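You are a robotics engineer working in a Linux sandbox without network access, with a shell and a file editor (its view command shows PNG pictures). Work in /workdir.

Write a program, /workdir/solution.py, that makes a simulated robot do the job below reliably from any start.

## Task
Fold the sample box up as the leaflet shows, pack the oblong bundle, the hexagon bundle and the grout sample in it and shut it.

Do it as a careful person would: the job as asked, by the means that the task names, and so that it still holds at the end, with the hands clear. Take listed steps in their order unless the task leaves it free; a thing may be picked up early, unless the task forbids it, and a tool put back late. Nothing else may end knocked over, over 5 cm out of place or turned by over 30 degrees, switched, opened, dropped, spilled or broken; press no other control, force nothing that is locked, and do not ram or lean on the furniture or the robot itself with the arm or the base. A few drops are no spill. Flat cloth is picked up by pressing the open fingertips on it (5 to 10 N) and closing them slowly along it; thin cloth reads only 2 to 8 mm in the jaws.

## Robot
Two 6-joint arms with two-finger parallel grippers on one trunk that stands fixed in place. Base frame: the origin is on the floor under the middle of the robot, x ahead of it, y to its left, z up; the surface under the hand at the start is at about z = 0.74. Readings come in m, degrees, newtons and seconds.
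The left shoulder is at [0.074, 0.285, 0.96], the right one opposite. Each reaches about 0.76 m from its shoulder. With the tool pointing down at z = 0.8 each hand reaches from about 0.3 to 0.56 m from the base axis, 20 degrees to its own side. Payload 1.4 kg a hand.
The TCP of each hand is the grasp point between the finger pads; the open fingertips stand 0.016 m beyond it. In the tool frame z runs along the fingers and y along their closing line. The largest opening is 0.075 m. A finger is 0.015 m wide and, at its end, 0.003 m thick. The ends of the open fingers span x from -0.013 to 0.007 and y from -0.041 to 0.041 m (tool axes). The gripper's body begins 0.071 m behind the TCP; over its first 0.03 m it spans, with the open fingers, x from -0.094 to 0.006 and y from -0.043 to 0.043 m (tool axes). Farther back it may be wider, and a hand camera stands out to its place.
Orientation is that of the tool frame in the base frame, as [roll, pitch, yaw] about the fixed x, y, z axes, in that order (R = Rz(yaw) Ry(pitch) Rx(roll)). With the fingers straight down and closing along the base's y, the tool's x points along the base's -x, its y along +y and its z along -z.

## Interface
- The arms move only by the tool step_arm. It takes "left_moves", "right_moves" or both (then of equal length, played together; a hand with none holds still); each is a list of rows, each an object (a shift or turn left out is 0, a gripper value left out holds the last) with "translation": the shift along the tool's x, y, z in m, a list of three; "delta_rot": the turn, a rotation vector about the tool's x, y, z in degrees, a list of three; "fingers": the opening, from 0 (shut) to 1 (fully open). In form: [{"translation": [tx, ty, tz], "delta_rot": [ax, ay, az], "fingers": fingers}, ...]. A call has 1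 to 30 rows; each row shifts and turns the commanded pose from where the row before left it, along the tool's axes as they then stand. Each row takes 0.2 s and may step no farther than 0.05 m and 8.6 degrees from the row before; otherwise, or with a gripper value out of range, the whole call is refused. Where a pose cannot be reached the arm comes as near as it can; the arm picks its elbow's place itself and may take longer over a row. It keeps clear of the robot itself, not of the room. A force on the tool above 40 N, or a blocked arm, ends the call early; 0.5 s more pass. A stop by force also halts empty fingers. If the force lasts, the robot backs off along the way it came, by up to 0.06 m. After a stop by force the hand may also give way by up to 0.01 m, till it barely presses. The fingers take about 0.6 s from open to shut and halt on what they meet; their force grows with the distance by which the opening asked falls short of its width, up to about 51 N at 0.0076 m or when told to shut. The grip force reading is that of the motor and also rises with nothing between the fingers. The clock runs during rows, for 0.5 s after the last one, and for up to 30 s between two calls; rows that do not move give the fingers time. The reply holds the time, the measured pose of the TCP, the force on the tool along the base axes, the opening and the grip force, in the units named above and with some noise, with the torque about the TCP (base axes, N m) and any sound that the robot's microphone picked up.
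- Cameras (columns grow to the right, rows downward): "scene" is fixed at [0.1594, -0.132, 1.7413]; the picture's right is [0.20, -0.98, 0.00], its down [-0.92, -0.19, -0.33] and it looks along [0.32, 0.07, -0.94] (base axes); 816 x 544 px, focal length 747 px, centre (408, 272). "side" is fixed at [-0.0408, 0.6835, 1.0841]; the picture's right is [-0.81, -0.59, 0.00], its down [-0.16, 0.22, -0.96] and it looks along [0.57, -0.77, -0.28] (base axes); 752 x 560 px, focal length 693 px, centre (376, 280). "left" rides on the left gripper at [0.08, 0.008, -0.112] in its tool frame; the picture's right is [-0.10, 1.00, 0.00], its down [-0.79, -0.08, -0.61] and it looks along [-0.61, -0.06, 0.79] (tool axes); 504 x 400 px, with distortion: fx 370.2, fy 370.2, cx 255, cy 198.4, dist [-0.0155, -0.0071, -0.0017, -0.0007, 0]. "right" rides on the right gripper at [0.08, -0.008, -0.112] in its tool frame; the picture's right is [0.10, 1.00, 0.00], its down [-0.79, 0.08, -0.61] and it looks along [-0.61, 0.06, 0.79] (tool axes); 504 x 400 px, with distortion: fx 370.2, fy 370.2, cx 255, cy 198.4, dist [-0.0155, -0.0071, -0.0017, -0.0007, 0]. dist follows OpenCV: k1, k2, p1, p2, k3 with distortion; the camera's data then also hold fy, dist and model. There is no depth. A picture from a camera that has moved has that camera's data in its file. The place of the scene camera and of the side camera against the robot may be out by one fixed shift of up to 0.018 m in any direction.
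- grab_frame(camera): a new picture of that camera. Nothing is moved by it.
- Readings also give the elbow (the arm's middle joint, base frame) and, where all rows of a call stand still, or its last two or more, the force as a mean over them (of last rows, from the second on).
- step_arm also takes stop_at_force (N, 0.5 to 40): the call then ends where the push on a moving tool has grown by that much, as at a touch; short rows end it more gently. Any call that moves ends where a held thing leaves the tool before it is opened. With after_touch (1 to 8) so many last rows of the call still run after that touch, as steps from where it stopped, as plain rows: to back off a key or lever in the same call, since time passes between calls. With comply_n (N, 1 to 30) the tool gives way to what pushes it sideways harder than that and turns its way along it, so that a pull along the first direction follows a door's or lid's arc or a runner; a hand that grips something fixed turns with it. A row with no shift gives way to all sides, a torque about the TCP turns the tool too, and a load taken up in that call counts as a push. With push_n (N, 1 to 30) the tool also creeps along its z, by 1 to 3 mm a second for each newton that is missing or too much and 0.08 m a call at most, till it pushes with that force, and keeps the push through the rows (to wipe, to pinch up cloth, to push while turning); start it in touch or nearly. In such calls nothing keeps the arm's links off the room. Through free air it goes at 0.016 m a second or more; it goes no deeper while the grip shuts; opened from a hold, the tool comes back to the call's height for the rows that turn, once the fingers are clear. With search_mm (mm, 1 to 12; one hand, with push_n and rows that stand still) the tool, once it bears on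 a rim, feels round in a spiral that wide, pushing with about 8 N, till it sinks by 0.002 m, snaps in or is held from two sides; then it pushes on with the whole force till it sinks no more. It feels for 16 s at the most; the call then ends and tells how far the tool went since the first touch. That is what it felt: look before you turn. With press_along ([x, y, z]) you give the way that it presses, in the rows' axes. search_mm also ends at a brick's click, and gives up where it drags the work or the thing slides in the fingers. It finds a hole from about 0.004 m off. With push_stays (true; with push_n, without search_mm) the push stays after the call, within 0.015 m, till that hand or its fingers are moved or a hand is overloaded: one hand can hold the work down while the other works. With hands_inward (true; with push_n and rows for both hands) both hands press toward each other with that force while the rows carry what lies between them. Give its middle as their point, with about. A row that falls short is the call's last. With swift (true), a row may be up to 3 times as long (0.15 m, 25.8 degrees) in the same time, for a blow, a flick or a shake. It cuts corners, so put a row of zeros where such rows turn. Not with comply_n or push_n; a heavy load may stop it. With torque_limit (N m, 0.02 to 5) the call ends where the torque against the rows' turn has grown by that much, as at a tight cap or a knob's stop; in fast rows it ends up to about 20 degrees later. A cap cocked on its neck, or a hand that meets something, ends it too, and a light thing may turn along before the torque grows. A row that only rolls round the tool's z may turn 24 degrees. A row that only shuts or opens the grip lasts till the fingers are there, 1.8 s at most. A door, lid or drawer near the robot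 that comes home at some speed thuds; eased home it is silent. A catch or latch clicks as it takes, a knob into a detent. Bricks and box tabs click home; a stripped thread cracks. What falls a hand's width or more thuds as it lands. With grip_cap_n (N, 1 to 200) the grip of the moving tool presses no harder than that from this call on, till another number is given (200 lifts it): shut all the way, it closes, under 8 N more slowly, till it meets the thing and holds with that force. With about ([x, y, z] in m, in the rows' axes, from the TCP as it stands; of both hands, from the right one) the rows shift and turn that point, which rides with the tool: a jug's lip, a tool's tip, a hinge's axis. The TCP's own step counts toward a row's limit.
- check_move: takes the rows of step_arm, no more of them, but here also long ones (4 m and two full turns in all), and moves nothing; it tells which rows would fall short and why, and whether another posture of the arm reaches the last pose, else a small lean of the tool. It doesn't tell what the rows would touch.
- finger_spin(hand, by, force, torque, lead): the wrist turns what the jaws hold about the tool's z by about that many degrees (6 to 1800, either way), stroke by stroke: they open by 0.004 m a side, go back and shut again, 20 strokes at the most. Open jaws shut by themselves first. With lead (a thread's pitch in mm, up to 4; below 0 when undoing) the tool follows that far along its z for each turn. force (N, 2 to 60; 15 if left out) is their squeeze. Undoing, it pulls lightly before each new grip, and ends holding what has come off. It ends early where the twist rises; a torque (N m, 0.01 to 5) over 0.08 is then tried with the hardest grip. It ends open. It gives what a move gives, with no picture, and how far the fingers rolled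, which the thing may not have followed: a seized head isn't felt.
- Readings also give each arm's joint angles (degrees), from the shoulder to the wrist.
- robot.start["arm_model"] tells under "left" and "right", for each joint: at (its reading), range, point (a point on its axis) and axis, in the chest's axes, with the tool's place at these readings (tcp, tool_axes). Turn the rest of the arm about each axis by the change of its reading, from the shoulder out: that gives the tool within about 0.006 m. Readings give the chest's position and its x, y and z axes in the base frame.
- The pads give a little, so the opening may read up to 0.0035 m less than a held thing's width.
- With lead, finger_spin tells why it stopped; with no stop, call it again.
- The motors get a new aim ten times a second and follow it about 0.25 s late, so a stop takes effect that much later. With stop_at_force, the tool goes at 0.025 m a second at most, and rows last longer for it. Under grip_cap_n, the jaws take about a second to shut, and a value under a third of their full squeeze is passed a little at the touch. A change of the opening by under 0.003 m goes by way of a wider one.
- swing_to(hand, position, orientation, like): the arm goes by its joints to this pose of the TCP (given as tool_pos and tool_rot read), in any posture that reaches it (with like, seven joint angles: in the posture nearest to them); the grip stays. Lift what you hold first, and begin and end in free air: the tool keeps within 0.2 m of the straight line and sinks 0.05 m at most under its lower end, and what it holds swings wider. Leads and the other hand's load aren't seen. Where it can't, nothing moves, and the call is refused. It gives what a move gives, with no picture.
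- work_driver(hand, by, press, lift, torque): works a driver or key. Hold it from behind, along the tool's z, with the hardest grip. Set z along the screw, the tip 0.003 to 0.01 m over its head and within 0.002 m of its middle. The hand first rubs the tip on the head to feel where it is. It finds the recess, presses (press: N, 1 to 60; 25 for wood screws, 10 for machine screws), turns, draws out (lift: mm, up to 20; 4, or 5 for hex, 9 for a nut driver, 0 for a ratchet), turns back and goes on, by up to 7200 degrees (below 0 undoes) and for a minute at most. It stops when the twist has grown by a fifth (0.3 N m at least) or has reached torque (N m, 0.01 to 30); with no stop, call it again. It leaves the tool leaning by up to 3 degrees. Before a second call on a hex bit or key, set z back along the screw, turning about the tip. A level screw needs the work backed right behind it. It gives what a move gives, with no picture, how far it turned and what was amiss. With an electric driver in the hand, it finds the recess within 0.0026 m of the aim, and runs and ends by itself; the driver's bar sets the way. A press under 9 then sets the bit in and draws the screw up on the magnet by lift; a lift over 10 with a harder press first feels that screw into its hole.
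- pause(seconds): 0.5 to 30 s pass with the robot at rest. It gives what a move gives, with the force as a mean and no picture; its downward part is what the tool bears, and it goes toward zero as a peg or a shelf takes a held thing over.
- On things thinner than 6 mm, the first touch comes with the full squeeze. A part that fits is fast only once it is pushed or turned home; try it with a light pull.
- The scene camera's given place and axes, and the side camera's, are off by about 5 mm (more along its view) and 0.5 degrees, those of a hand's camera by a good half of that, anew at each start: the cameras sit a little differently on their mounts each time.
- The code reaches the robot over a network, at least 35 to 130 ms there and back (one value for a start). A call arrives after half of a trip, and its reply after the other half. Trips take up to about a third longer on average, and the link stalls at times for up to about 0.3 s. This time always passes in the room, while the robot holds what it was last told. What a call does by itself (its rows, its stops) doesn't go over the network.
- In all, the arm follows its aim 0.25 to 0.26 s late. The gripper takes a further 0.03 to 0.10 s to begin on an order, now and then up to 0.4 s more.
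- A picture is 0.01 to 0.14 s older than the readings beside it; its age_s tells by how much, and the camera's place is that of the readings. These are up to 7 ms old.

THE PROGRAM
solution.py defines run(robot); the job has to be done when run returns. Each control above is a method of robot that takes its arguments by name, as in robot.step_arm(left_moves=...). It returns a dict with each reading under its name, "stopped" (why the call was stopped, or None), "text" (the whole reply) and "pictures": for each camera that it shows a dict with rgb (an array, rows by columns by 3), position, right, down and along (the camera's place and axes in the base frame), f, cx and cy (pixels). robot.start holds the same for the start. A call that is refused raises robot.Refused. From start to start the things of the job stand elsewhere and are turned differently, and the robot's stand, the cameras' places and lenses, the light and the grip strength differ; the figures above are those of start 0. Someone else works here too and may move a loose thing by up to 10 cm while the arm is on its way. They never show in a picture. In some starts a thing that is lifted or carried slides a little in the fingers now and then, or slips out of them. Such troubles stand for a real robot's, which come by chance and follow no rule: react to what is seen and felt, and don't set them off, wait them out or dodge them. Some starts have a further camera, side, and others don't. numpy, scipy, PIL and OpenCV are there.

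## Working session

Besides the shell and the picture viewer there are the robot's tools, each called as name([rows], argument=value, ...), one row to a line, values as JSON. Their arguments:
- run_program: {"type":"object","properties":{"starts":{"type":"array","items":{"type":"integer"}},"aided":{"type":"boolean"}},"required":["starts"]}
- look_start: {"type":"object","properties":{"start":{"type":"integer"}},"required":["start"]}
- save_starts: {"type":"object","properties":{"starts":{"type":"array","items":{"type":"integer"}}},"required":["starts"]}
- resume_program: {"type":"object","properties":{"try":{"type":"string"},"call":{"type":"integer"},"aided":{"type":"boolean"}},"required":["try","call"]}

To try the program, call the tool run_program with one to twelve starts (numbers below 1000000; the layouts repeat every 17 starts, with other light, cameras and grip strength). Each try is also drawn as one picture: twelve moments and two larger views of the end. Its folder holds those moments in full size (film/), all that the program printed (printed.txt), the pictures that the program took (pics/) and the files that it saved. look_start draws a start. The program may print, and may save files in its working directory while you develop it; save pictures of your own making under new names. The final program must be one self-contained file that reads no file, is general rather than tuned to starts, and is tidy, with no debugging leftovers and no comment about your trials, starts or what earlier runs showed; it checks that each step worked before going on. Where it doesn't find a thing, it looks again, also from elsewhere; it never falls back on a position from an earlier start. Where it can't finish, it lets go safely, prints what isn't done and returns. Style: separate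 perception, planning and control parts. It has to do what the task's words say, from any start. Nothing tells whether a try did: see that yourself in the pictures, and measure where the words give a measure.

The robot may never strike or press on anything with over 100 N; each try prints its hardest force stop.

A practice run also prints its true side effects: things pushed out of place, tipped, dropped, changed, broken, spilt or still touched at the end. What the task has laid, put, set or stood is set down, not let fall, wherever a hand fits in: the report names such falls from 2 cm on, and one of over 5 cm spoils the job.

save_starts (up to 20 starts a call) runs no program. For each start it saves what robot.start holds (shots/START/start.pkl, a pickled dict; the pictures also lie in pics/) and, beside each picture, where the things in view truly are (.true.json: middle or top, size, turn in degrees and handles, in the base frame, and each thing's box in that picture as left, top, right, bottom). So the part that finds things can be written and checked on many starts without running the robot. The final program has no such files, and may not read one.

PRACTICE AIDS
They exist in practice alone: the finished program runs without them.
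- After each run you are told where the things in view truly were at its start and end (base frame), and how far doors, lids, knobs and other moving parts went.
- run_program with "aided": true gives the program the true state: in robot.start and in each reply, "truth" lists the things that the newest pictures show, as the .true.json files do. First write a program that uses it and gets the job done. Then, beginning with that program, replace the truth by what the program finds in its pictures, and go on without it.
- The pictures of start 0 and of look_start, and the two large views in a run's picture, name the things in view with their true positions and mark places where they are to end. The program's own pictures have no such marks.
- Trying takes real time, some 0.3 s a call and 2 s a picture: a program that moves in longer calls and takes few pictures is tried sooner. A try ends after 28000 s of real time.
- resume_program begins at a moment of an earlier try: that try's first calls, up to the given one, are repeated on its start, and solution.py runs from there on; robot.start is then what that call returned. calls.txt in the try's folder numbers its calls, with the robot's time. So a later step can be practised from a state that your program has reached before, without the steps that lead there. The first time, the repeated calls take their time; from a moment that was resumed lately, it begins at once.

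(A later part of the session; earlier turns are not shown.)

```bash
cd /workdir; cat dev/model.py dev/shape.py dev/plan.py
```

```text
# ----------------------------------------------------------------------------- the box
# Box frame: origin on the table under the middle of the floor, u across, v toward the lid.

CARD = 0.003
HALF_U, HALF_V, WALL = 0.0915, 0.0815, 0.051
EAR_V, EAR_END = 0.078, 0.136
TOP_V, INNER_V, INNER_END, TAB_END = -0.1325, -0.1395, -0.189, -0.192
LID_V, FLAP_V, FLAP_END = 0.1325, 0.2855, 0.3285
WING_U, WING_END = 0.0875, 0.1305


def _mirror(points, su=1, sv=1):
    points = np.array(points, float) * [su, sv]
    return points if su * sv > 0 else points[::-1]


def _symmetric(half):
    return np.vstack([half, _mirror(half, -1)])


def _panels():
    """name: (parent, point on the crease, crease axis, outline in the flat blank, anticlockwise)."""
    edge = HALF_U + WALL
    side = [(HALF_U, -EAR_V), (edge, -EAR_V), (edge, EAR_V), (HALF_U, EAR_V)]
    ear = [(0.0945, EAR_V), (0.141, EAR_V), (0.141, 0.116), (0.1315, EAR_END), (0.0945, EAR_END)]
    wing = [(WING_U, 0.1385), (0.0985, 0.1415), (0.1095, 0.1505), (0.1205, 0.1655), (WING_END, 0.1865),
            (WING_END, 0.2625), (WING_U, 0.2795)]
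    inner = [(0.034, INNER_END), (0.034, TAB_END), (0.067, TAB_END), (0.067, INNER_END), (0.0875, INNER_END),
             (0.089, INNER_V)]
    panels = {
        "floor": (None, (0, 0), Z, _symmetric([(HALF_U, -HALF_V), (HALF_U, HALF_V)])),
        "front": ("floor", (0, -HALF_V), -X, _symmetric([(HALF_U, TOP_V), (HALF_U, -HALF_V)])),
        "top": ("front", (0, TOP_V), -X, _symmetric([(0.089, INNER_V), (0.089, TOP_V)])),
        "inner": ("top", (0, INNER_V), -X, _symmetric(inner)),
        "back": ("floor", (0, HALF_V), X, _symmetric([(HALF_U, HALF_V), (HALF_U, LID_V)])),
        "lid": ("back", (0, LID_V), X, _symmetric([(WING_U, LID_V), (WING_U, FLAP_V)])),
        "flap": ("lid", (0, FLAP_V), X, _symmetric([(0.0815, FLAP_V), (0.0715, FLAP_END)])),
    }
    for name, s in (("near", -1), ("far", 1)):
        panels[name] = ("floor", (s * HALF_U, 0), -s * Y, _mirror(side, s))
        panels[name + " front ear"] = (name, (0, -EAR_V), -X, _mirror(ear, s, -1))
        panels[name + " back ear"] = (name, (0, EAR_V), X, _mirror(ear, s))
        panels[name + " wing"] = ("lid", (s * WING_U, 0), -s * Y, _mirror(wing, s))
    return panels


PANELS = _panels()
CREASES = [name for name in PANELS if name != "floor"]
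SLOTS = [_mirror([(0.0325, -0.0732), (0.070, -0.0732), (0.070, -0.078), (0.0325, -0.078)], s) for s in (-1, 1)]


def panel_frames(angles):
    """Where each panel of the flat blank is carried by these crease angles, in the box frame."""
    frames = {}
    for name, (parent, point, axis, _) in PANELS.items():
        frames[name] = np.eye(4) if parent is None else \
            frames[parent] @ about([*point, CARD / 2], axis, angles.get(name, 0.0))
    return frames


def crease_moment(crease, angle, rest):
    """What it takes (N m) to hold a crease at this angle: it springs at first, then gives."""
    _, _, axis, ring = PANELS[crease]
    return 0.03 * np.ptp(ring @ axis[:2]) * np.clip(angle - rest, 0, 0.44 * angle + 7)


def at_height(points, z):
    points = np.asarray(points, float)
    return np.column_stack([points, np.broadcast_to(z, len(points))])


# ----------------------------------------------------------------------------- the gripper
# Outline of one finger in tool axes (y counted from its inner face), down the back and up the inner face.

TIP, OPEN = 0.0148, 0.075
FINGER = np.array([(9.0, 21.6, -53.9), (7.4, 6.8, -13.8), (6.7, 2.35, 14.3),
                   (5.4, 0, 14.85), (-5.95, 0, 14.6), (-26.45, 0, -11.95)]) / 1000

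ITEMS = {"oblong bundle": np.array([0.102, 0.051, 0.021]), "hexagon bundle": np.array([0.059, 0.051, 0.021]),
         "grout sample": np.array([0.049, 0.049, 0.03])}


# ----------------------------------------------------------------------------- shapes, as balls (x, y, z, radius)

def finger_balls(width):
    balls = []
    for up, count in ((2.5, 3), (11, 4), (21, 4), (34, 4), (50, 4), (68, 4)):
        thick = 2.3 + 0.16 * up + 0.21 * max(up - 28, 0)
        radius = thick / 2 + 1
        for x in np.linspace(-6 - 0.78 * up + radius, 7.5 + 0.03 * up - radius, count):
            balls += [(x, side * (500 * width + thick / 2), 1000 * TIP - up, radius) for side in (-1, 1)]
    return np.array(balls) / 1000


BODY = np.array([(x, y, -80, 15) for x in (-81, -44, -7) for y in (-32, 0, 32)] +
                [(-85, y, -62, 11) for y in (-30, 0, 30)] +
                [(-44, 0, -105, 33), (-44, 0, -135, 33), (-44, 0, -168, 40),
                 (0, 0, -104, 10), (20, 0, -106, 10), (40, 0, -108, 10), (60, 0, -110, 10), (82, 0, -114, 22)]) / 1000


def hand_balls(tools, width):
    balls = np.vstack([finger_balls(width), BODY])
    centres = np.einsum("nij,kj->nki", tools[:, :3, :3], balls[:, :3]) + tools[:, None, :3, 3]
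    return np.concatenate([centres, np.broadcast_to(balls[:, 3:], (*centres.shape[:2], 1))], 2)


def arm_balls(skeleton):
    """Balls along the upper arm, the forearm and the wrist's links."""
    shoulder, elbow, crook, neck, wrist, motor = skeleton.transpose(1, 0, 2)
    links = [(shoulder, elbow, 0.046, 5), (elbow, crook, 0.05, 1), (crook, neck, 0.042, 5), (neck, wrist, 0.04, 2),
             (neck, motor, 0.038, 2)]
    return np.stack([np.column_stack([a + (b - a) * (i + 1) / count, np.full(len(a), radius)])
                     for a, b, radius, count in links for i in range(count)], 1)


# ----------------------------------------------------------------------------- planning: what is in the way

BASES = {"left": np.array([0.06, 0.3, 0.92]), "right": np.array([0.06, -0.3, 0.92])}
FINGER_BALLS = len(finger_balls(0))
HAND_BALLS = FINGER_BALLS + len(BODY)


def block(frame, low, high):
    """A box as six planes (normal, offset)."""
    normals = np.vstack([frame[:3, :3].T, -frame[:3, :3].T])
    return np.column_stack([normals, normals @ frame[:3, 3] + np.r_[high, -np.array(low)]])


def gaps(balls, solids):
    """The least room between each set of balls (..., n, 4) and the solids."""
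    if not len(solids):
        return np.ones(balls.shape[:-2])
    planes = np.float32(solids).transpose(1, 0, 2)
    centres = np.float32(balls[..., :3]).reshape(-1, 3)
    beyond = centres @ planes[0, :, :3].T - planes[0, :, 3]
    for plane in planes[1:]:
        np.maximum(beyond, centres @ plane[:, :3].T - plane[:, 3], out=beyond)
    return (beyond.min(1).reshape(balls.shape[:-1]) - balls[..., 3]).min(-1)


def ball_gaps(sets, others):
    """The least room between each set of balls (..., n, 4) and other balls (m, 4)."""
    a, b = np.float32(sets).reshape(-1, 4), np.float32(others)
    square = (a[:, :3] ** 2).sum(1)[:, None] + (b[:, :3] ** 2).sum(1) - 2 * a[:, :3] @ b[:, :3].T
    return ((np.sqrt(np.maximum(square, 0)) - b[:, 3]).min(1) - a[:, 3]).reshape(sets.shape[:-1]).min(-1)


def shortfall(value, least, ample):
    """A cost that is 0 where the value is ample, 1 where it just does, and endless below."""
    return np.where(value < least, np.inf, np.clip((ample - value) / (ample - least), 0, 1) ** 2)


class Scene:
    """The arms, the table, the leaflet, the loose things and the box, as the planner takes them."""

    def __init__(self, arms, eye, table, leaflet, things, box, angles):
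        self.arms, self.eye, self.table, self.leaflet = arms, eye, table, leaflet
        self.things, self.box, self.angles = things, box, angles
        deep, wide, high = LEAFLET
        stand = block(leaflet, (0, -wide / 2 - 0.015, 0), (deep, wide / 2 + 0.015, high))
        for row, x in ((0, deep), (3, 0)):
            normal = leaflet[:3, :3] @ unit([high * np.sign(x - deep / 2), 0, deep / 2])
            stand[row] = [*normal, normal @ apply(leaflet, [x, 0, 0])]
        self.fixed = [stand, block(np.eye(4), (-0.1, -0.45, 0.8), (0.172, 0.45, 0.895))]
        self.top = block(np.eye(4), (-1, -2, 0), (2, 2, TABLE))

    def but(self, **changes):
        other = copy.copy(self)
        other.__dict__.update(changes)
        return other

    def on_table(self, points):
        """How far inside the table's outline these points lie."""
        inward = unit(np.roll(self.table, -1, 0) - self.table)[:, ::-1] * [-1, 1]
        return (points[..., :2] @ inward.T - (inward * self.table).sum(1)).min(-1)

    def solids(self, angles=None, touched=()):
        """The solids that the fingers must keep off, and those that they may touch."""
        frames = panel_frames({**self.angles, **(angles or {})})
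        parts = {name: block(self.box @ frames[name], [*ring.min(0), 0], [*ring.max(0), CARD])
                 for name, (*_, ring) in PANELS.items()}
        parts.update({name: block(frame, -ITEMS[name] / 2, ITEMS[name] / 2) for name, frame in self.things.items()})
        flat = [name for name in frames if apply(frames[name], at_height(PANELS[name][3], 0))[:, 2].max() < 0.006]
        touched = {*touched, *(flat if "table" in touched else ())}
        parts["table"] = self.top
        return (self.fixed + [solid for name, solid in parts.items() if name not in touched],
                [solid for name, solid in parts.items() if name in touched])

    def balls(self, hand, tools, width):
        return np.concatenate([hand_balls(tools, width), arm_balls(self.arms[hand].inverse(tools)[2])], 1)

    def room(self, hand, balls, angles=None, touched=()):
        """Room around the fingers and around the rest of the arm."""
        off, met = self.solids(angles, touched)
        trunk = np.concatenate([balls[:, HAND_BALLS:HAND_BALLS + 5], np.tile([*BASES[hand], 0.05], (len(balls), 1, 1))], 1)
        body = balls[:, FINGER_BALLS:HAND_BALLS]
        own = np.linalg.norm(body[:, :, None, :3] - trunk[:, None, :, :3], axis=3) - body[..., 3:] - trunk[:, None, :, 3]
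        rest = np.minimum(gaps(balls[:, FINGER_BALLS:], off + met), own.min((1, 2)) - 0.012)
        return gaps(balls[:, :FINGER_BALLS], off), rest


# ----------------------------------------------------------------------------- planning: choosing how to hold the hands

class Option:
    """One hand's way through a piece of work: its key poses in the box frame and what they were made from."""

    def __init__(self, hand, cost, keys, balls, made_of):
        self.hand, self.cost, self.keys, self.balls, self.made_of = hand, cost, keys, balls, made_of


def orientations(tilts, turns=16):
    """Tool axes for fingers that point down, leaning by these angles toward all sides."""
    around = [turn(Z, a) for a in np.arange(turns) * 360 / turns]
    leans = [side @ turn(Y, tilt) @ -Z for tilt in tilts for side in (around if tilt else around[:1])]
    return np.array([aim(along, side @ X) for along in leans for side in around])


def tool_poses(axes, tips, tip=(0, 0, TIP)):
    """Poses with these axes that put a point of the tool at these places."""
    T = np.zeros((*np.broadcast_shapes(axes.shape[:-2], tips.shape[:-1]), 4, 4))
    T[..., :3, :3], T[..., :3, 3], T[..., 3, 3] = axes, tips - axes @ np.array(tip, float), 1
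    return T


def raised(tools, by):
    tools = tools.copy()
    tools[..., 2, 3] += by
    return tools


def strain_cost(scene, hand, tools, press):
    """Pressing down needs a command far beyond the hand, which must stay in range and off the robot."""
    arm = scene.arms[hand]
    command = arm.strained(tools, -press * Z)
    way = np.linalg.norm(command[:, :3, 3] - tools[:, :3, 3], axis=1)
    angle = np.degrees(Rot.from_matrix(command[:, :3, :3] @ tools[:, :3, :3].transpose(0, 2, 1)).magnitude())
    body = np.einsum("nij,kj->nki", command[:, :3, :3], BODY[:, :3]) + command[:, None, :3, 3]
    room = gaps(np.concatenate([body, np.broadcast_to(BODY[:, 3:], (*body.shape[:2], 1))], 2), scene.fixed[1:])
    return shortfall(-np.maximum(way / 0.125, angle / 23), -1, -0.6) + shortfall(room, 0.005, 0.02) + \
        shortfall(arm.inverse(command)[1], 1, 6)


def options(scene, keys, checks, cost, made_of, hands=HANDS, count=12, tried=260, press=0.0):
    """The best and unlike ones among many ways (n, k, 4, 4); checks tell each key's width, creases and contacts."""
    found = []
    for hand in hands:
        index = np.flatnonzero(np.isfinite(cost))
        tools = scene.box @ keys[index]
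        joints, margin, skeleton = scene.arms[hand].inverse(tools)
        joints, shape = joints.reshape(*tools.shape[:2], 6), tools.shape[:2]
        total = cost[index] + shortfall(margin.reshape(shape).min(1, initial=90), 5, 22)
        total[np.abs(np.diff(joints, axis=1)).max((1, 2), initial=0) > 100] = np.inf
        for k in {1, shape[1] - 1} if press else ():
            able = np.isfinite(total)
            if able.any():
                total[able] += strain_cost(scene, hand, tools[able, k], press) / 2
        marks = np.concatenate([tools[:, 1, :3, 3] + tools[:, 1, :3, :3] @ p for p in ([0.08, 0, -0.11], [-0.04, 0, -0.17])], 1)
        best = unlike(total, marks, tried, 0.03)
        if not len(best):
            continue
        balls, fingers, rest = [], [], []
        for k, (width, angles, touched) in enumerate(checks):
            balls.append(scene.balls(hand, tools[best, k], width))
            for values, value in zip((fingers, rest), scene.room(hand, balls[-1], angles, touched)):
                values.append(value)
        total = total[best] + shortfall(np.min(fingers, 0), 0.002, 0.012) + shortfall(np.min(rest, 0), 0.005, 0.025)
        found += [Option(hand, total[i], keys[index[best[i]]], np.concatenate([b[i] for b in balls]), made_of[index[best[i]]])
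                  for i in unlike(total, marks[best], count, 0.05)]
    return sorted(found, key=lambda option: option.cost)


def unlike(cost, marks, count, apart):
    cost, chosen = cost.copy(), []
    while len(chosen) < count and np.isfinite(cost).any():
        chosen.append(int(cost.argmin()))
        cost[((marks - marks[chosen[-1]]) ** 2).sum(1) < apart ** 2] = np.inf
    return np.array(chosen, int)


def best_pair(workers, holders, extra=lambda worker, holder: 0.0):
    """The worker and the holder that keep clear of each other at the least cost, with that cost."""
    best = (np.inf, None, None)
    for worker in workers:
        others = [(h, worker.cost + h.cost + extra(worker, h)) for h in holders if h.hand != worker.hand]
        others = [(holder, cost) for holder, cost in others if cost < best[0]]
        for first in range(0, len(others), 20):
            batch = [(holder, cost) for holder, cost in others[first:first + 20] if cost < best[0]]
            if batch:
                room = ball_gaps(np.array([holder.balls[::2] for holder, _ in batch]), worker.balls[::2])
                for (holder, cost), penalty in zip(batch, 2 * shortfall(room, 0.022, 0.06)):
                    best = min(best, (cost + penalty, worker, holder), key=lambda pair: pair[0])
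    return best


# ----------------------------------------------------------------------------- planning: folds

HOVER, HOLD_PRESS, LIFT_PRESS = 0.085, 15.0, 23.0
_up = np.arange(0, 60, 1.5)
_thick = 2.3 + 0.16 * _up + 0.21 * np.maximum(_up - 28, 0)
< truncated lines 302-330 >
...lf.along))

    def at_edge(self, axes, angles, place, depth):
        """Fingertip places that bring the fingers' side against the edge, with their end this far below it."""
        corner = self.corner(angles, place)
        return corner - leading(axes, -self.outward, min(depth, max(corner[..., 2].min() - 0.001, 0)))

    def on_face(self, axes, angles, place, tips=None):
        """Fingertip places that touch the outer face; or, for given places, how deep they would sink into it."""
        frame, ring = panel_frames(angles)[self.panel], PANELS[self.panel][3]
        spot = self.edge - self.depth * self.outward + np.multiply.outer(place, self.along) if tips is None else \
            apply(inv(frame), tips)
        points = np.einsum("nij,mj->nmi", frame[:3, :3].T @ axes, SHUT_FINGERS) + spot[:, None]
        over = ((points[..., :2] > ring.min(0) + 0.001) & (points[..., :2] < ring.max(0) - 0.001)).all(2)
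        over &= (points - self.edge) @ self.outward < -0.001
        sunk = np.where(over, points[..., 2], -1).max(1)
        return apply(frame, spot - sunk[:, None] * Z) if tips is None else sunk

    def on_upright(self, axes, angles, place):
        """Fingertip places that touch a standing panel at the set distance from its end, however the fingers lean."""
        frame = panel_frames(angles)[self.panel]
        points = np.einsum("nij,mj->nmi", frame[:3, :3].T @ axes, SHUT_FINGERS)
        beside = np.abs(points @ self.along + place[:, None]) < HALF_U + WALL
        sunk = np.where(beside, points[..., 2], -1)
        weight = np.exp((sunk - sunk.max(1, keepdims=True)) / 0.002)
        out = (weight * (points @ self.outward)).sum(1) / weight.sum(1)
        return apply(frame, self.edge + np.outer(place, self.along) - np.outer(self.depth + out, self.outward) -
                     np.outer(sunk.max(1), Z))

    def tips(self, axes, angles, place):
        if self.upright:
            return self.on_upright(axes, angles, place)
        face = self.on_face(axes, angles, place)
        if (panel_frames(angles)[self.panel][:3, :3] @ self.outward) @ self.outward < -0.2:
            return face
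        edge = self.at_edge(axes, angles, place, self.depth)
        return np.where((self.on_face(axes, angles, place, edge) > 0.001)[:, None], face, edge)

    def normal(self, angles):
        return panel_frames(angles)[self.panel][:3, 2]

    def ramp(self, axes):
        """By how many degrees the fingers' leading side slopes up under a low edge."""
        low, high = (leading(axes, -self.outward, up) for up in (0.006, 0.02))
        return np.degrees(np.arctan2((high - low) @ self.outward, 0.014))

    def push(self, angles, rest, ramp):
        """The force that holds the panel at these angles, no steeper than friction on the fingers allows."""
        way, steepest = self.normal(angles), np.radians(ramp + 20)
        if not self.upright and way[2] > np.sin(steepest):
            way = np.sin(steepest) * Z - np.cos(steepest) * self.outward
        frames, (_, point, axis, _) = panel_frames(angles), PANELS[self.crease]
        arm = apply(frames[self.panel], self.edge - self.depth / 2 * self.outward) - apply(frames[self.crease], [*point, 0])
        lever = np.cross(arm, way) @ frames[self.crease][:3, :3] @ axis
        return way * crease_moment(self.crease, angles[self.crease], rest) / max(lever, 0.02)


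FOLDS = {"flap": Fold("flap", "flap", (0, FLAP_END), (0, 1), (-0.045, 0, 0.045)),
         "front": Fold("front", "inner", (0, INNER_END), (0, -1), (-0.015, 0.015), 0.018, 34),
         "back": Fold("back", "lid", (0, FLAP_V + CARD / 2), (0, 1), (-0.05, 0, 0.05), 0.03)}
for _side, _s in (("near", -1), ("far", 1)):
    FOLDS[_side] = Fold(_side, _side, (_s * (HALF_U + WALL), 0), (_s, 0), (-0.055, 0, 0.055), 0.016)
    _name = _side + " wing"
    FOLDS[_name] = Fold(_name, _name, (_s * WING_END, 0), (_s, 0), (0.2, 0.225, 0.248), 0.012)
    for _name, _t in ((_side + " front ear", -1), (_side + " back ear", 1)):
        FOLDS[_name] = Fold(_name, _name, (0, _t * EAR_END), (0, _t), (_s * 0.122,), 0.017)


def holders(scene, spots, states, hands=HANDS):
    """Ways to press the box onto the table with shut fingers at one of these places."""
    spots = at_height(spots, CARD)
    spots = spots[scene.on_table(apply(scene.box, spots)) > 0.02]
    axes, tips = np.repeat(HOLDS, len(spots), 0), np.tile(spots, (len(HOLDS), 1))
    lowest = np.repeat(np.einsum("nj,mj->nm", HOLDS[:, 2], SHUT_FINGERS).min(1), len(spots))
    down = tool_poses(axes, tips - lowest[:, None] * Z)
    keys = np.stack([raised(down, HOVER)] + [down] * len(states), 1)
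    checks = [(0, None, ())] + [(0, angles, ("table",)) for angles in states]
    found = options(scene, keys, checks, (tilt_of(axes) / 45) ** 2, tips, hands, count=90, tried=320, press=HOLD_PRESS)
    for option in found:
        option.balls = option.balls[:2 * len(option.balls) // len(checks)]
    return found


def straddling(axes, outward, inner_tips, roll, width):
    """Open hands across a crease, rolled inward about the fingertip that stands inside it."""
    axes = turn(np.cross(outward, Z), roll) @ axes
    inner = -np.sign(axes[..., 1] @ outward)[..., None] * axes[..., 1] * width / 2 + TIP * axes[..., 2]
    return tool_poses(axes, inner_tips + 0.0062 * np.abs(axes[..., 2:, 0]) * Z - inner, (0, 0, 0))


def across(along):
    """Tool axes that close across a level crease, leaning along it by various angles."""
    return np.array([aim(-Z, s * along) @ turn(Y, pitch) for s in (-1, 1) for pitch in range(-35, 36, 7)])


def plan_lift(scene, crease):
    """A hand that stands across the panel's crease, nips its cut edge and rolls it up."""
    fold = FOLDS[crease]
    level = across(fold.along)
    places = np.linspace(fold.places[0], fold.places[-1], 5)
    axes = np.repeat(level, len(places), 0)
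    tips = fold.edge + (0.004 - OPEN) * fold.outward + np.outer(np.tile(places, len(level)), fold.along) + CARD * Z
    keys = np.stack([straddling(axes, fold.outward, tips, roll, OPEN) for roll in (-3, -3, fold.roll / 2, fold.roll)], 1)
    keys[:, 0, 2, 3] += HOVER
    cost = (tilt_of(axes) / 40) ** 2 + shortfall(scene.on_table(apply(scene.box, tips)), 0.015, 0.03)
    checks = [(OPEN, None, ())] + [(OPEN, None, ["table", *fold.family])] * 3
    return min(options(scene, keys, checks, cost, tips, count=1, press=LIFT_PRESS), key=lambda o: o.cost, default=None)


def grid(us, vs):
    return np.array([(u, v) for u in us for v in vs])


def plan_fold(scene, crease, states):
    """A worker that pushes the panel through these states, and a holder."""
    fold = FOLDS[crease]
    ear = fold.upright
    states = [{**scene.angles, **state} for state in states]
    leans = LEANS[tilt_of(LEANS) < 33] if ear else LEANS
    cost = (tilt_of(leans) / 28) ** 2 if ear else (tilt_of(leans) / 45) ** 2 + shortfall(fold.ramp(leans), -12, 14)
    leans, cost = leans[np.isfinite(cost)], cost[np.isfinite(cost)]
    axes, place = np.repeat(leans, len(fold.places), 0), np.tile(fold.places, len(leans))
    tips = np.stack([fold.tips(axes, state, place) for state in states], 1)
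    start = tips[:, 0] + (-0.014 * fold.normal(states[0]) if ear else 0.012 * fold.outward)
    cost = np.repeat(cost, len(fold.places))
    keys = tool_poses(axes[:, None], np.concatenate([start[:, None], start[:, None], tips], 1))
    keys[:, 0, 2, 3] += np.maximum(HOVER - start[:, 2], 0.04)
    touched = ["table", *fold.family]
    checks = [(0, None, ())] + [(0, state, touched) for state in states[:1] + states]
    workers = options(scene, keys, checks, cost, place)
    if not workers:
        return np.inf, None, None
    if ear:
        spots = grid((-0.05, 0, 0.05), (-0.1, -0.055, -0.02, 0.02, 0.055, 0.1))
    elif "wing" in crease or crease == "flap":
        spots = grid((-0.05, -0.025, 0, 0.025, 0.05), (0.178, 0.2, 0.225))
    else:
        spots = grid((-0.05, -0.025, 0, 0.025, 0.05), (-0.055, -0.025, 0, 0.03, 0.06))
    spots = spots[((at_height(spots, 0) - fold.edge) @ fold.outward > -0.18) | ear | (crease in ("front", "back"))]

    def off_line(worker, holder):
        if ear:
            return 2 * float(shortfall(-np.linalg.norm(holder.made_of[:2] - worker.keys[3][:2, 3]), -0.3, -0.1))
        return float(shortfall(-abs(holder.made_of @ fold.along - worker.made_of), -0.09, -0.02))

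    hands = {HANDS[worker.hand == "left"] for worker in workers}
    return best_pair(workers, holders(scene, spots, [states[0], states[len(states) // 2], states[-1]], hands), off_line)


def roll_stations(level, place, start):
    """Stations (poses, opening, force, creases) that raise the front wall and tuck the inner wall down behind it."""
    fold, stations = FOLDS["front"], []
    leaning = turn(np.cross(fold.outward, Z), -20) @ level
    first = tuple(start[name] for name in ("front", "top", "inner"))
    rising = [first] + [np.maximum(first, a) for a in ((10, 14, 8), (22, 17, 11), (36, 20, 14), (50, 23, 17), (62, 26, 20),
                                                      (72, 31, 27), (80, 38, 36)) if a[0] > first[0] + 4]
    for angles in rising:
        state = {**start, **dict(zip(("front", "top", "inner"), angles))}
        tools = tool_poses(leaning, fold.tips(leaning, state, place))
        stations.append((tools, 0.0, fold.push(state, first[0], 11), state))
    for bend, lean, slack, down in ((38, 20, 0.045, 2.5), (45, 20, 0.03, 4), (52, 20, 0.008, 4.5), (58, 17, 0, 5), (66, 10, 0, 5),
                                    (74, 4, 0, 5), (82, 0, 0, 4), (90, 0, 0, 3)):
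        state = {**start, "front": min(90, bend + 43), "top": bend, "inner": bend}
        tips = apply(panel_frames(state)["inner"], [0, INNER_V - 0.032, 0] + np.outer(place, X))
        width = (tips[0, 1] + HALF_V + CARD / 2) / np.cos(np.radians(lean)) + slack
        stations.append((straddling(level, fold.outward, tips, -lean, width), width, np.array([0, 1.5, -down]), state))
    return stations


def plan_roll(scene):
    """A worker that rolls the front wall, and a holder."""
    fold = FOLDS["front"]
    level, places = across(fold.along), (-0.02, 0, 0.02)
    level, place = np.repeat(level, len(places), 0), np.tile(places, len(level))
    stations = roll_stations(level, place, scene.angles)
    stations = [stations[i] for i in (0, 0, -11, -9, -7, -4, -1)]
    keys = np.stack([tools for tools, *_ in stations], 1)
    keys[:, :2, 1, 3] -= 0.012
    keys[:, 0, 2, 3] += HOVER
    checks = [(0, None, ())] + [(width, state, ["table", *fold.family]) for _, width, _, state in stations[1:]]
    workers = options(scene, keys, checks, (tilt_of(level) / 45) ** 2, list(zip(level, place)))
    spots = grid((-0.04, -0.02, 0, 0.02, 0.04), (0.02, 0.045, 0.07))
    held = holders(scene, spots, [stations[1][3], stations[4][3]], {HANDS[worker.hand == "left"] for worker in workers})
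    return best_pair(workers, held, lambda worker, holder: float(shortfall(-abs(holder.made_of[0] - worker.made_of[1]), -0.08, -0.02)))


# ----------------------------------------------------------------------------- planning: looking, and ways through free air

OUTLOOKS = np.array([turn(Z, azimuth) @ turn(Y, elevation) @ aim(X, -Y) @ turn(Z, roll) for azimuth in range(0, 360, 15)
                     for elevation in (28, 40, 52, 66, 80) for roll in (-50, -25, 0, 25, 50)])


def plan_watch(scene, hand, mount, target, now, avoid=None, distance=0.33, side=None):
    """A pose from which the hand's camera sees the target, clear of other balls and of the scene camera's view."""
    scales = np.repeat([0.8, 1.0, 1.25, 1.5, 1.8], len(OUTLOOKS))
    axes = np.tile(OUTLOOKS, (5, 1, 1))
    cameras = tool_poses(axes, target - distance * scales[:, None] * axes[:, :, 2], (0, 0, 0))
    tools = cameras @ inv(mount)
    joints, margin, _ = scene.arms[hand].inverse(tools)
    cost = shortfall(margin, 8, 25) + np.abs(joints - scene.arms[hand].inverse(now)[0]).max(1) / 150
    cost += shortfall(tools[:, 2, 3] - TABLE, 0.075, 0.12) + np.abs(scales - 1) + (tilt_of(tools) / 60) ** 2
    if side is not None:
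        cost += 2 * (1 + cameras[:, :3, 2] @ unit(side))
    index = unlike(cost, np.column_stack([cameras[:, :3, 3], tools[:, :3, 3]]), 250, 0.05)
    if not len(index):
        return None
    balls = scene.balls(hand, tools[index], OPEN)
    sight = np.array([[*(target + s * (scene.eye - target)), 0.1 * (1 - s)] for s in np.arange(0.1, 0.6, 0.06)])
    cost = cost[index] + shortfall(np.minimum(*scene.room(hand, balls)), 0.02, 0.05)
    cost += np.clip(-ball_gaps(balls[:, FINGER_BALLS:], sight) / 0.1, 0, None)
    if avoid is not None:
        cost += 2 * shortfall(ball_gaps(balls[:, ::2], avoid[::2]), 0.05, 0.1)
    return tools[index[cost.argmin()]] if np.isfinite(cost.min()) else None


def plan_travel(scene, now, goals, widths, random):
    """Equally long lists of poses that take the hands to their goals clear of everything, or None."""
    joints = {h: [scene.arms[h].inverse(T)[0][0] for T in (now[h], goals.get(h, now[h]))] for h in HANDS}

    def sample(ways):
        stations = [dict(zip(HANDS, pair)) for pair in zip(*(ways[h] for h in HANDS))]
        tools = {h: [now[h]] for h in HANDS}
        for a, b in zip(stations, stations[1:]):
            count = int(max(np.abs(a[h] - b[h]).max() for h in HANDS) / 5) + 1
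            for h in HANDS:
                tools[h] += [scene.arms[h].forward(a[h] + (b[h] - a[h]) * (i + 1) / count) for i in range(count)]
        return {h: np.array(tools[h]) for h in HANDS}

    def room(tools):
        balls = {h: scene.balls(h, tools[h], widths[h]) for h in HANDS}
        between = np.array([ball_gaps(a[::2], b[::2]) for a, b in zip(*balls.values())]) - 0.025
        rooms = [between] + [value for h in HANDS for value in scene.room(h, balls[h])]
        return min((values - min(0.02, values[0] - 0.003, values[-1] - 0.003)).min() for values in rooms)

    def detour(h, spread):
        a, b = joints[h]
        out = np.sign(BASES[h][1]) * np.sign(scene.arms[h].axis[0, 2])
        via = (a + b) / 2 + spread * (np.array([22 * out, -14, -2, 8, 0, 0]) + random.normal(size=6) * [18, 12, 14, 18, 20, 30])
        return np.clip(via, *(scene.arms[h].range + [10, -10]).T)

    best = (-np.inf, None)
    for attempt in range(120):
        (a, b), (c, d) = joints.values()
        if attempt < 3:
            ways = [([a, b], [c, d]), ([a, b, b], [c, c, d]), ([a, a, b], [c, d, d])][attempt]
        else:
            u, v = (detour(h, min(0.3 + attempt / 40, 1.5)) for h in HANDS)
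            ways = [([a, u, b], [c, v, d]), ([a, u, u, b], [c, c, d, d]), ([a, a, b, b], [c, v, v, d]),
                    ([a, u, b], [c, (c + d) / 2, d]), ([a, (a + b) / 2, b], [c, v, d])][attempt % 5]
        tools = sample(dict(zip(HANDS, ways)))
        best = max(best, (room(tools), tools), key=lambda route: route[0])
        if best[0] >= 0:
            break
    return {h: list(best[1][h][1:]) for h in HANDS} if best[0] > -0.012 else None
```

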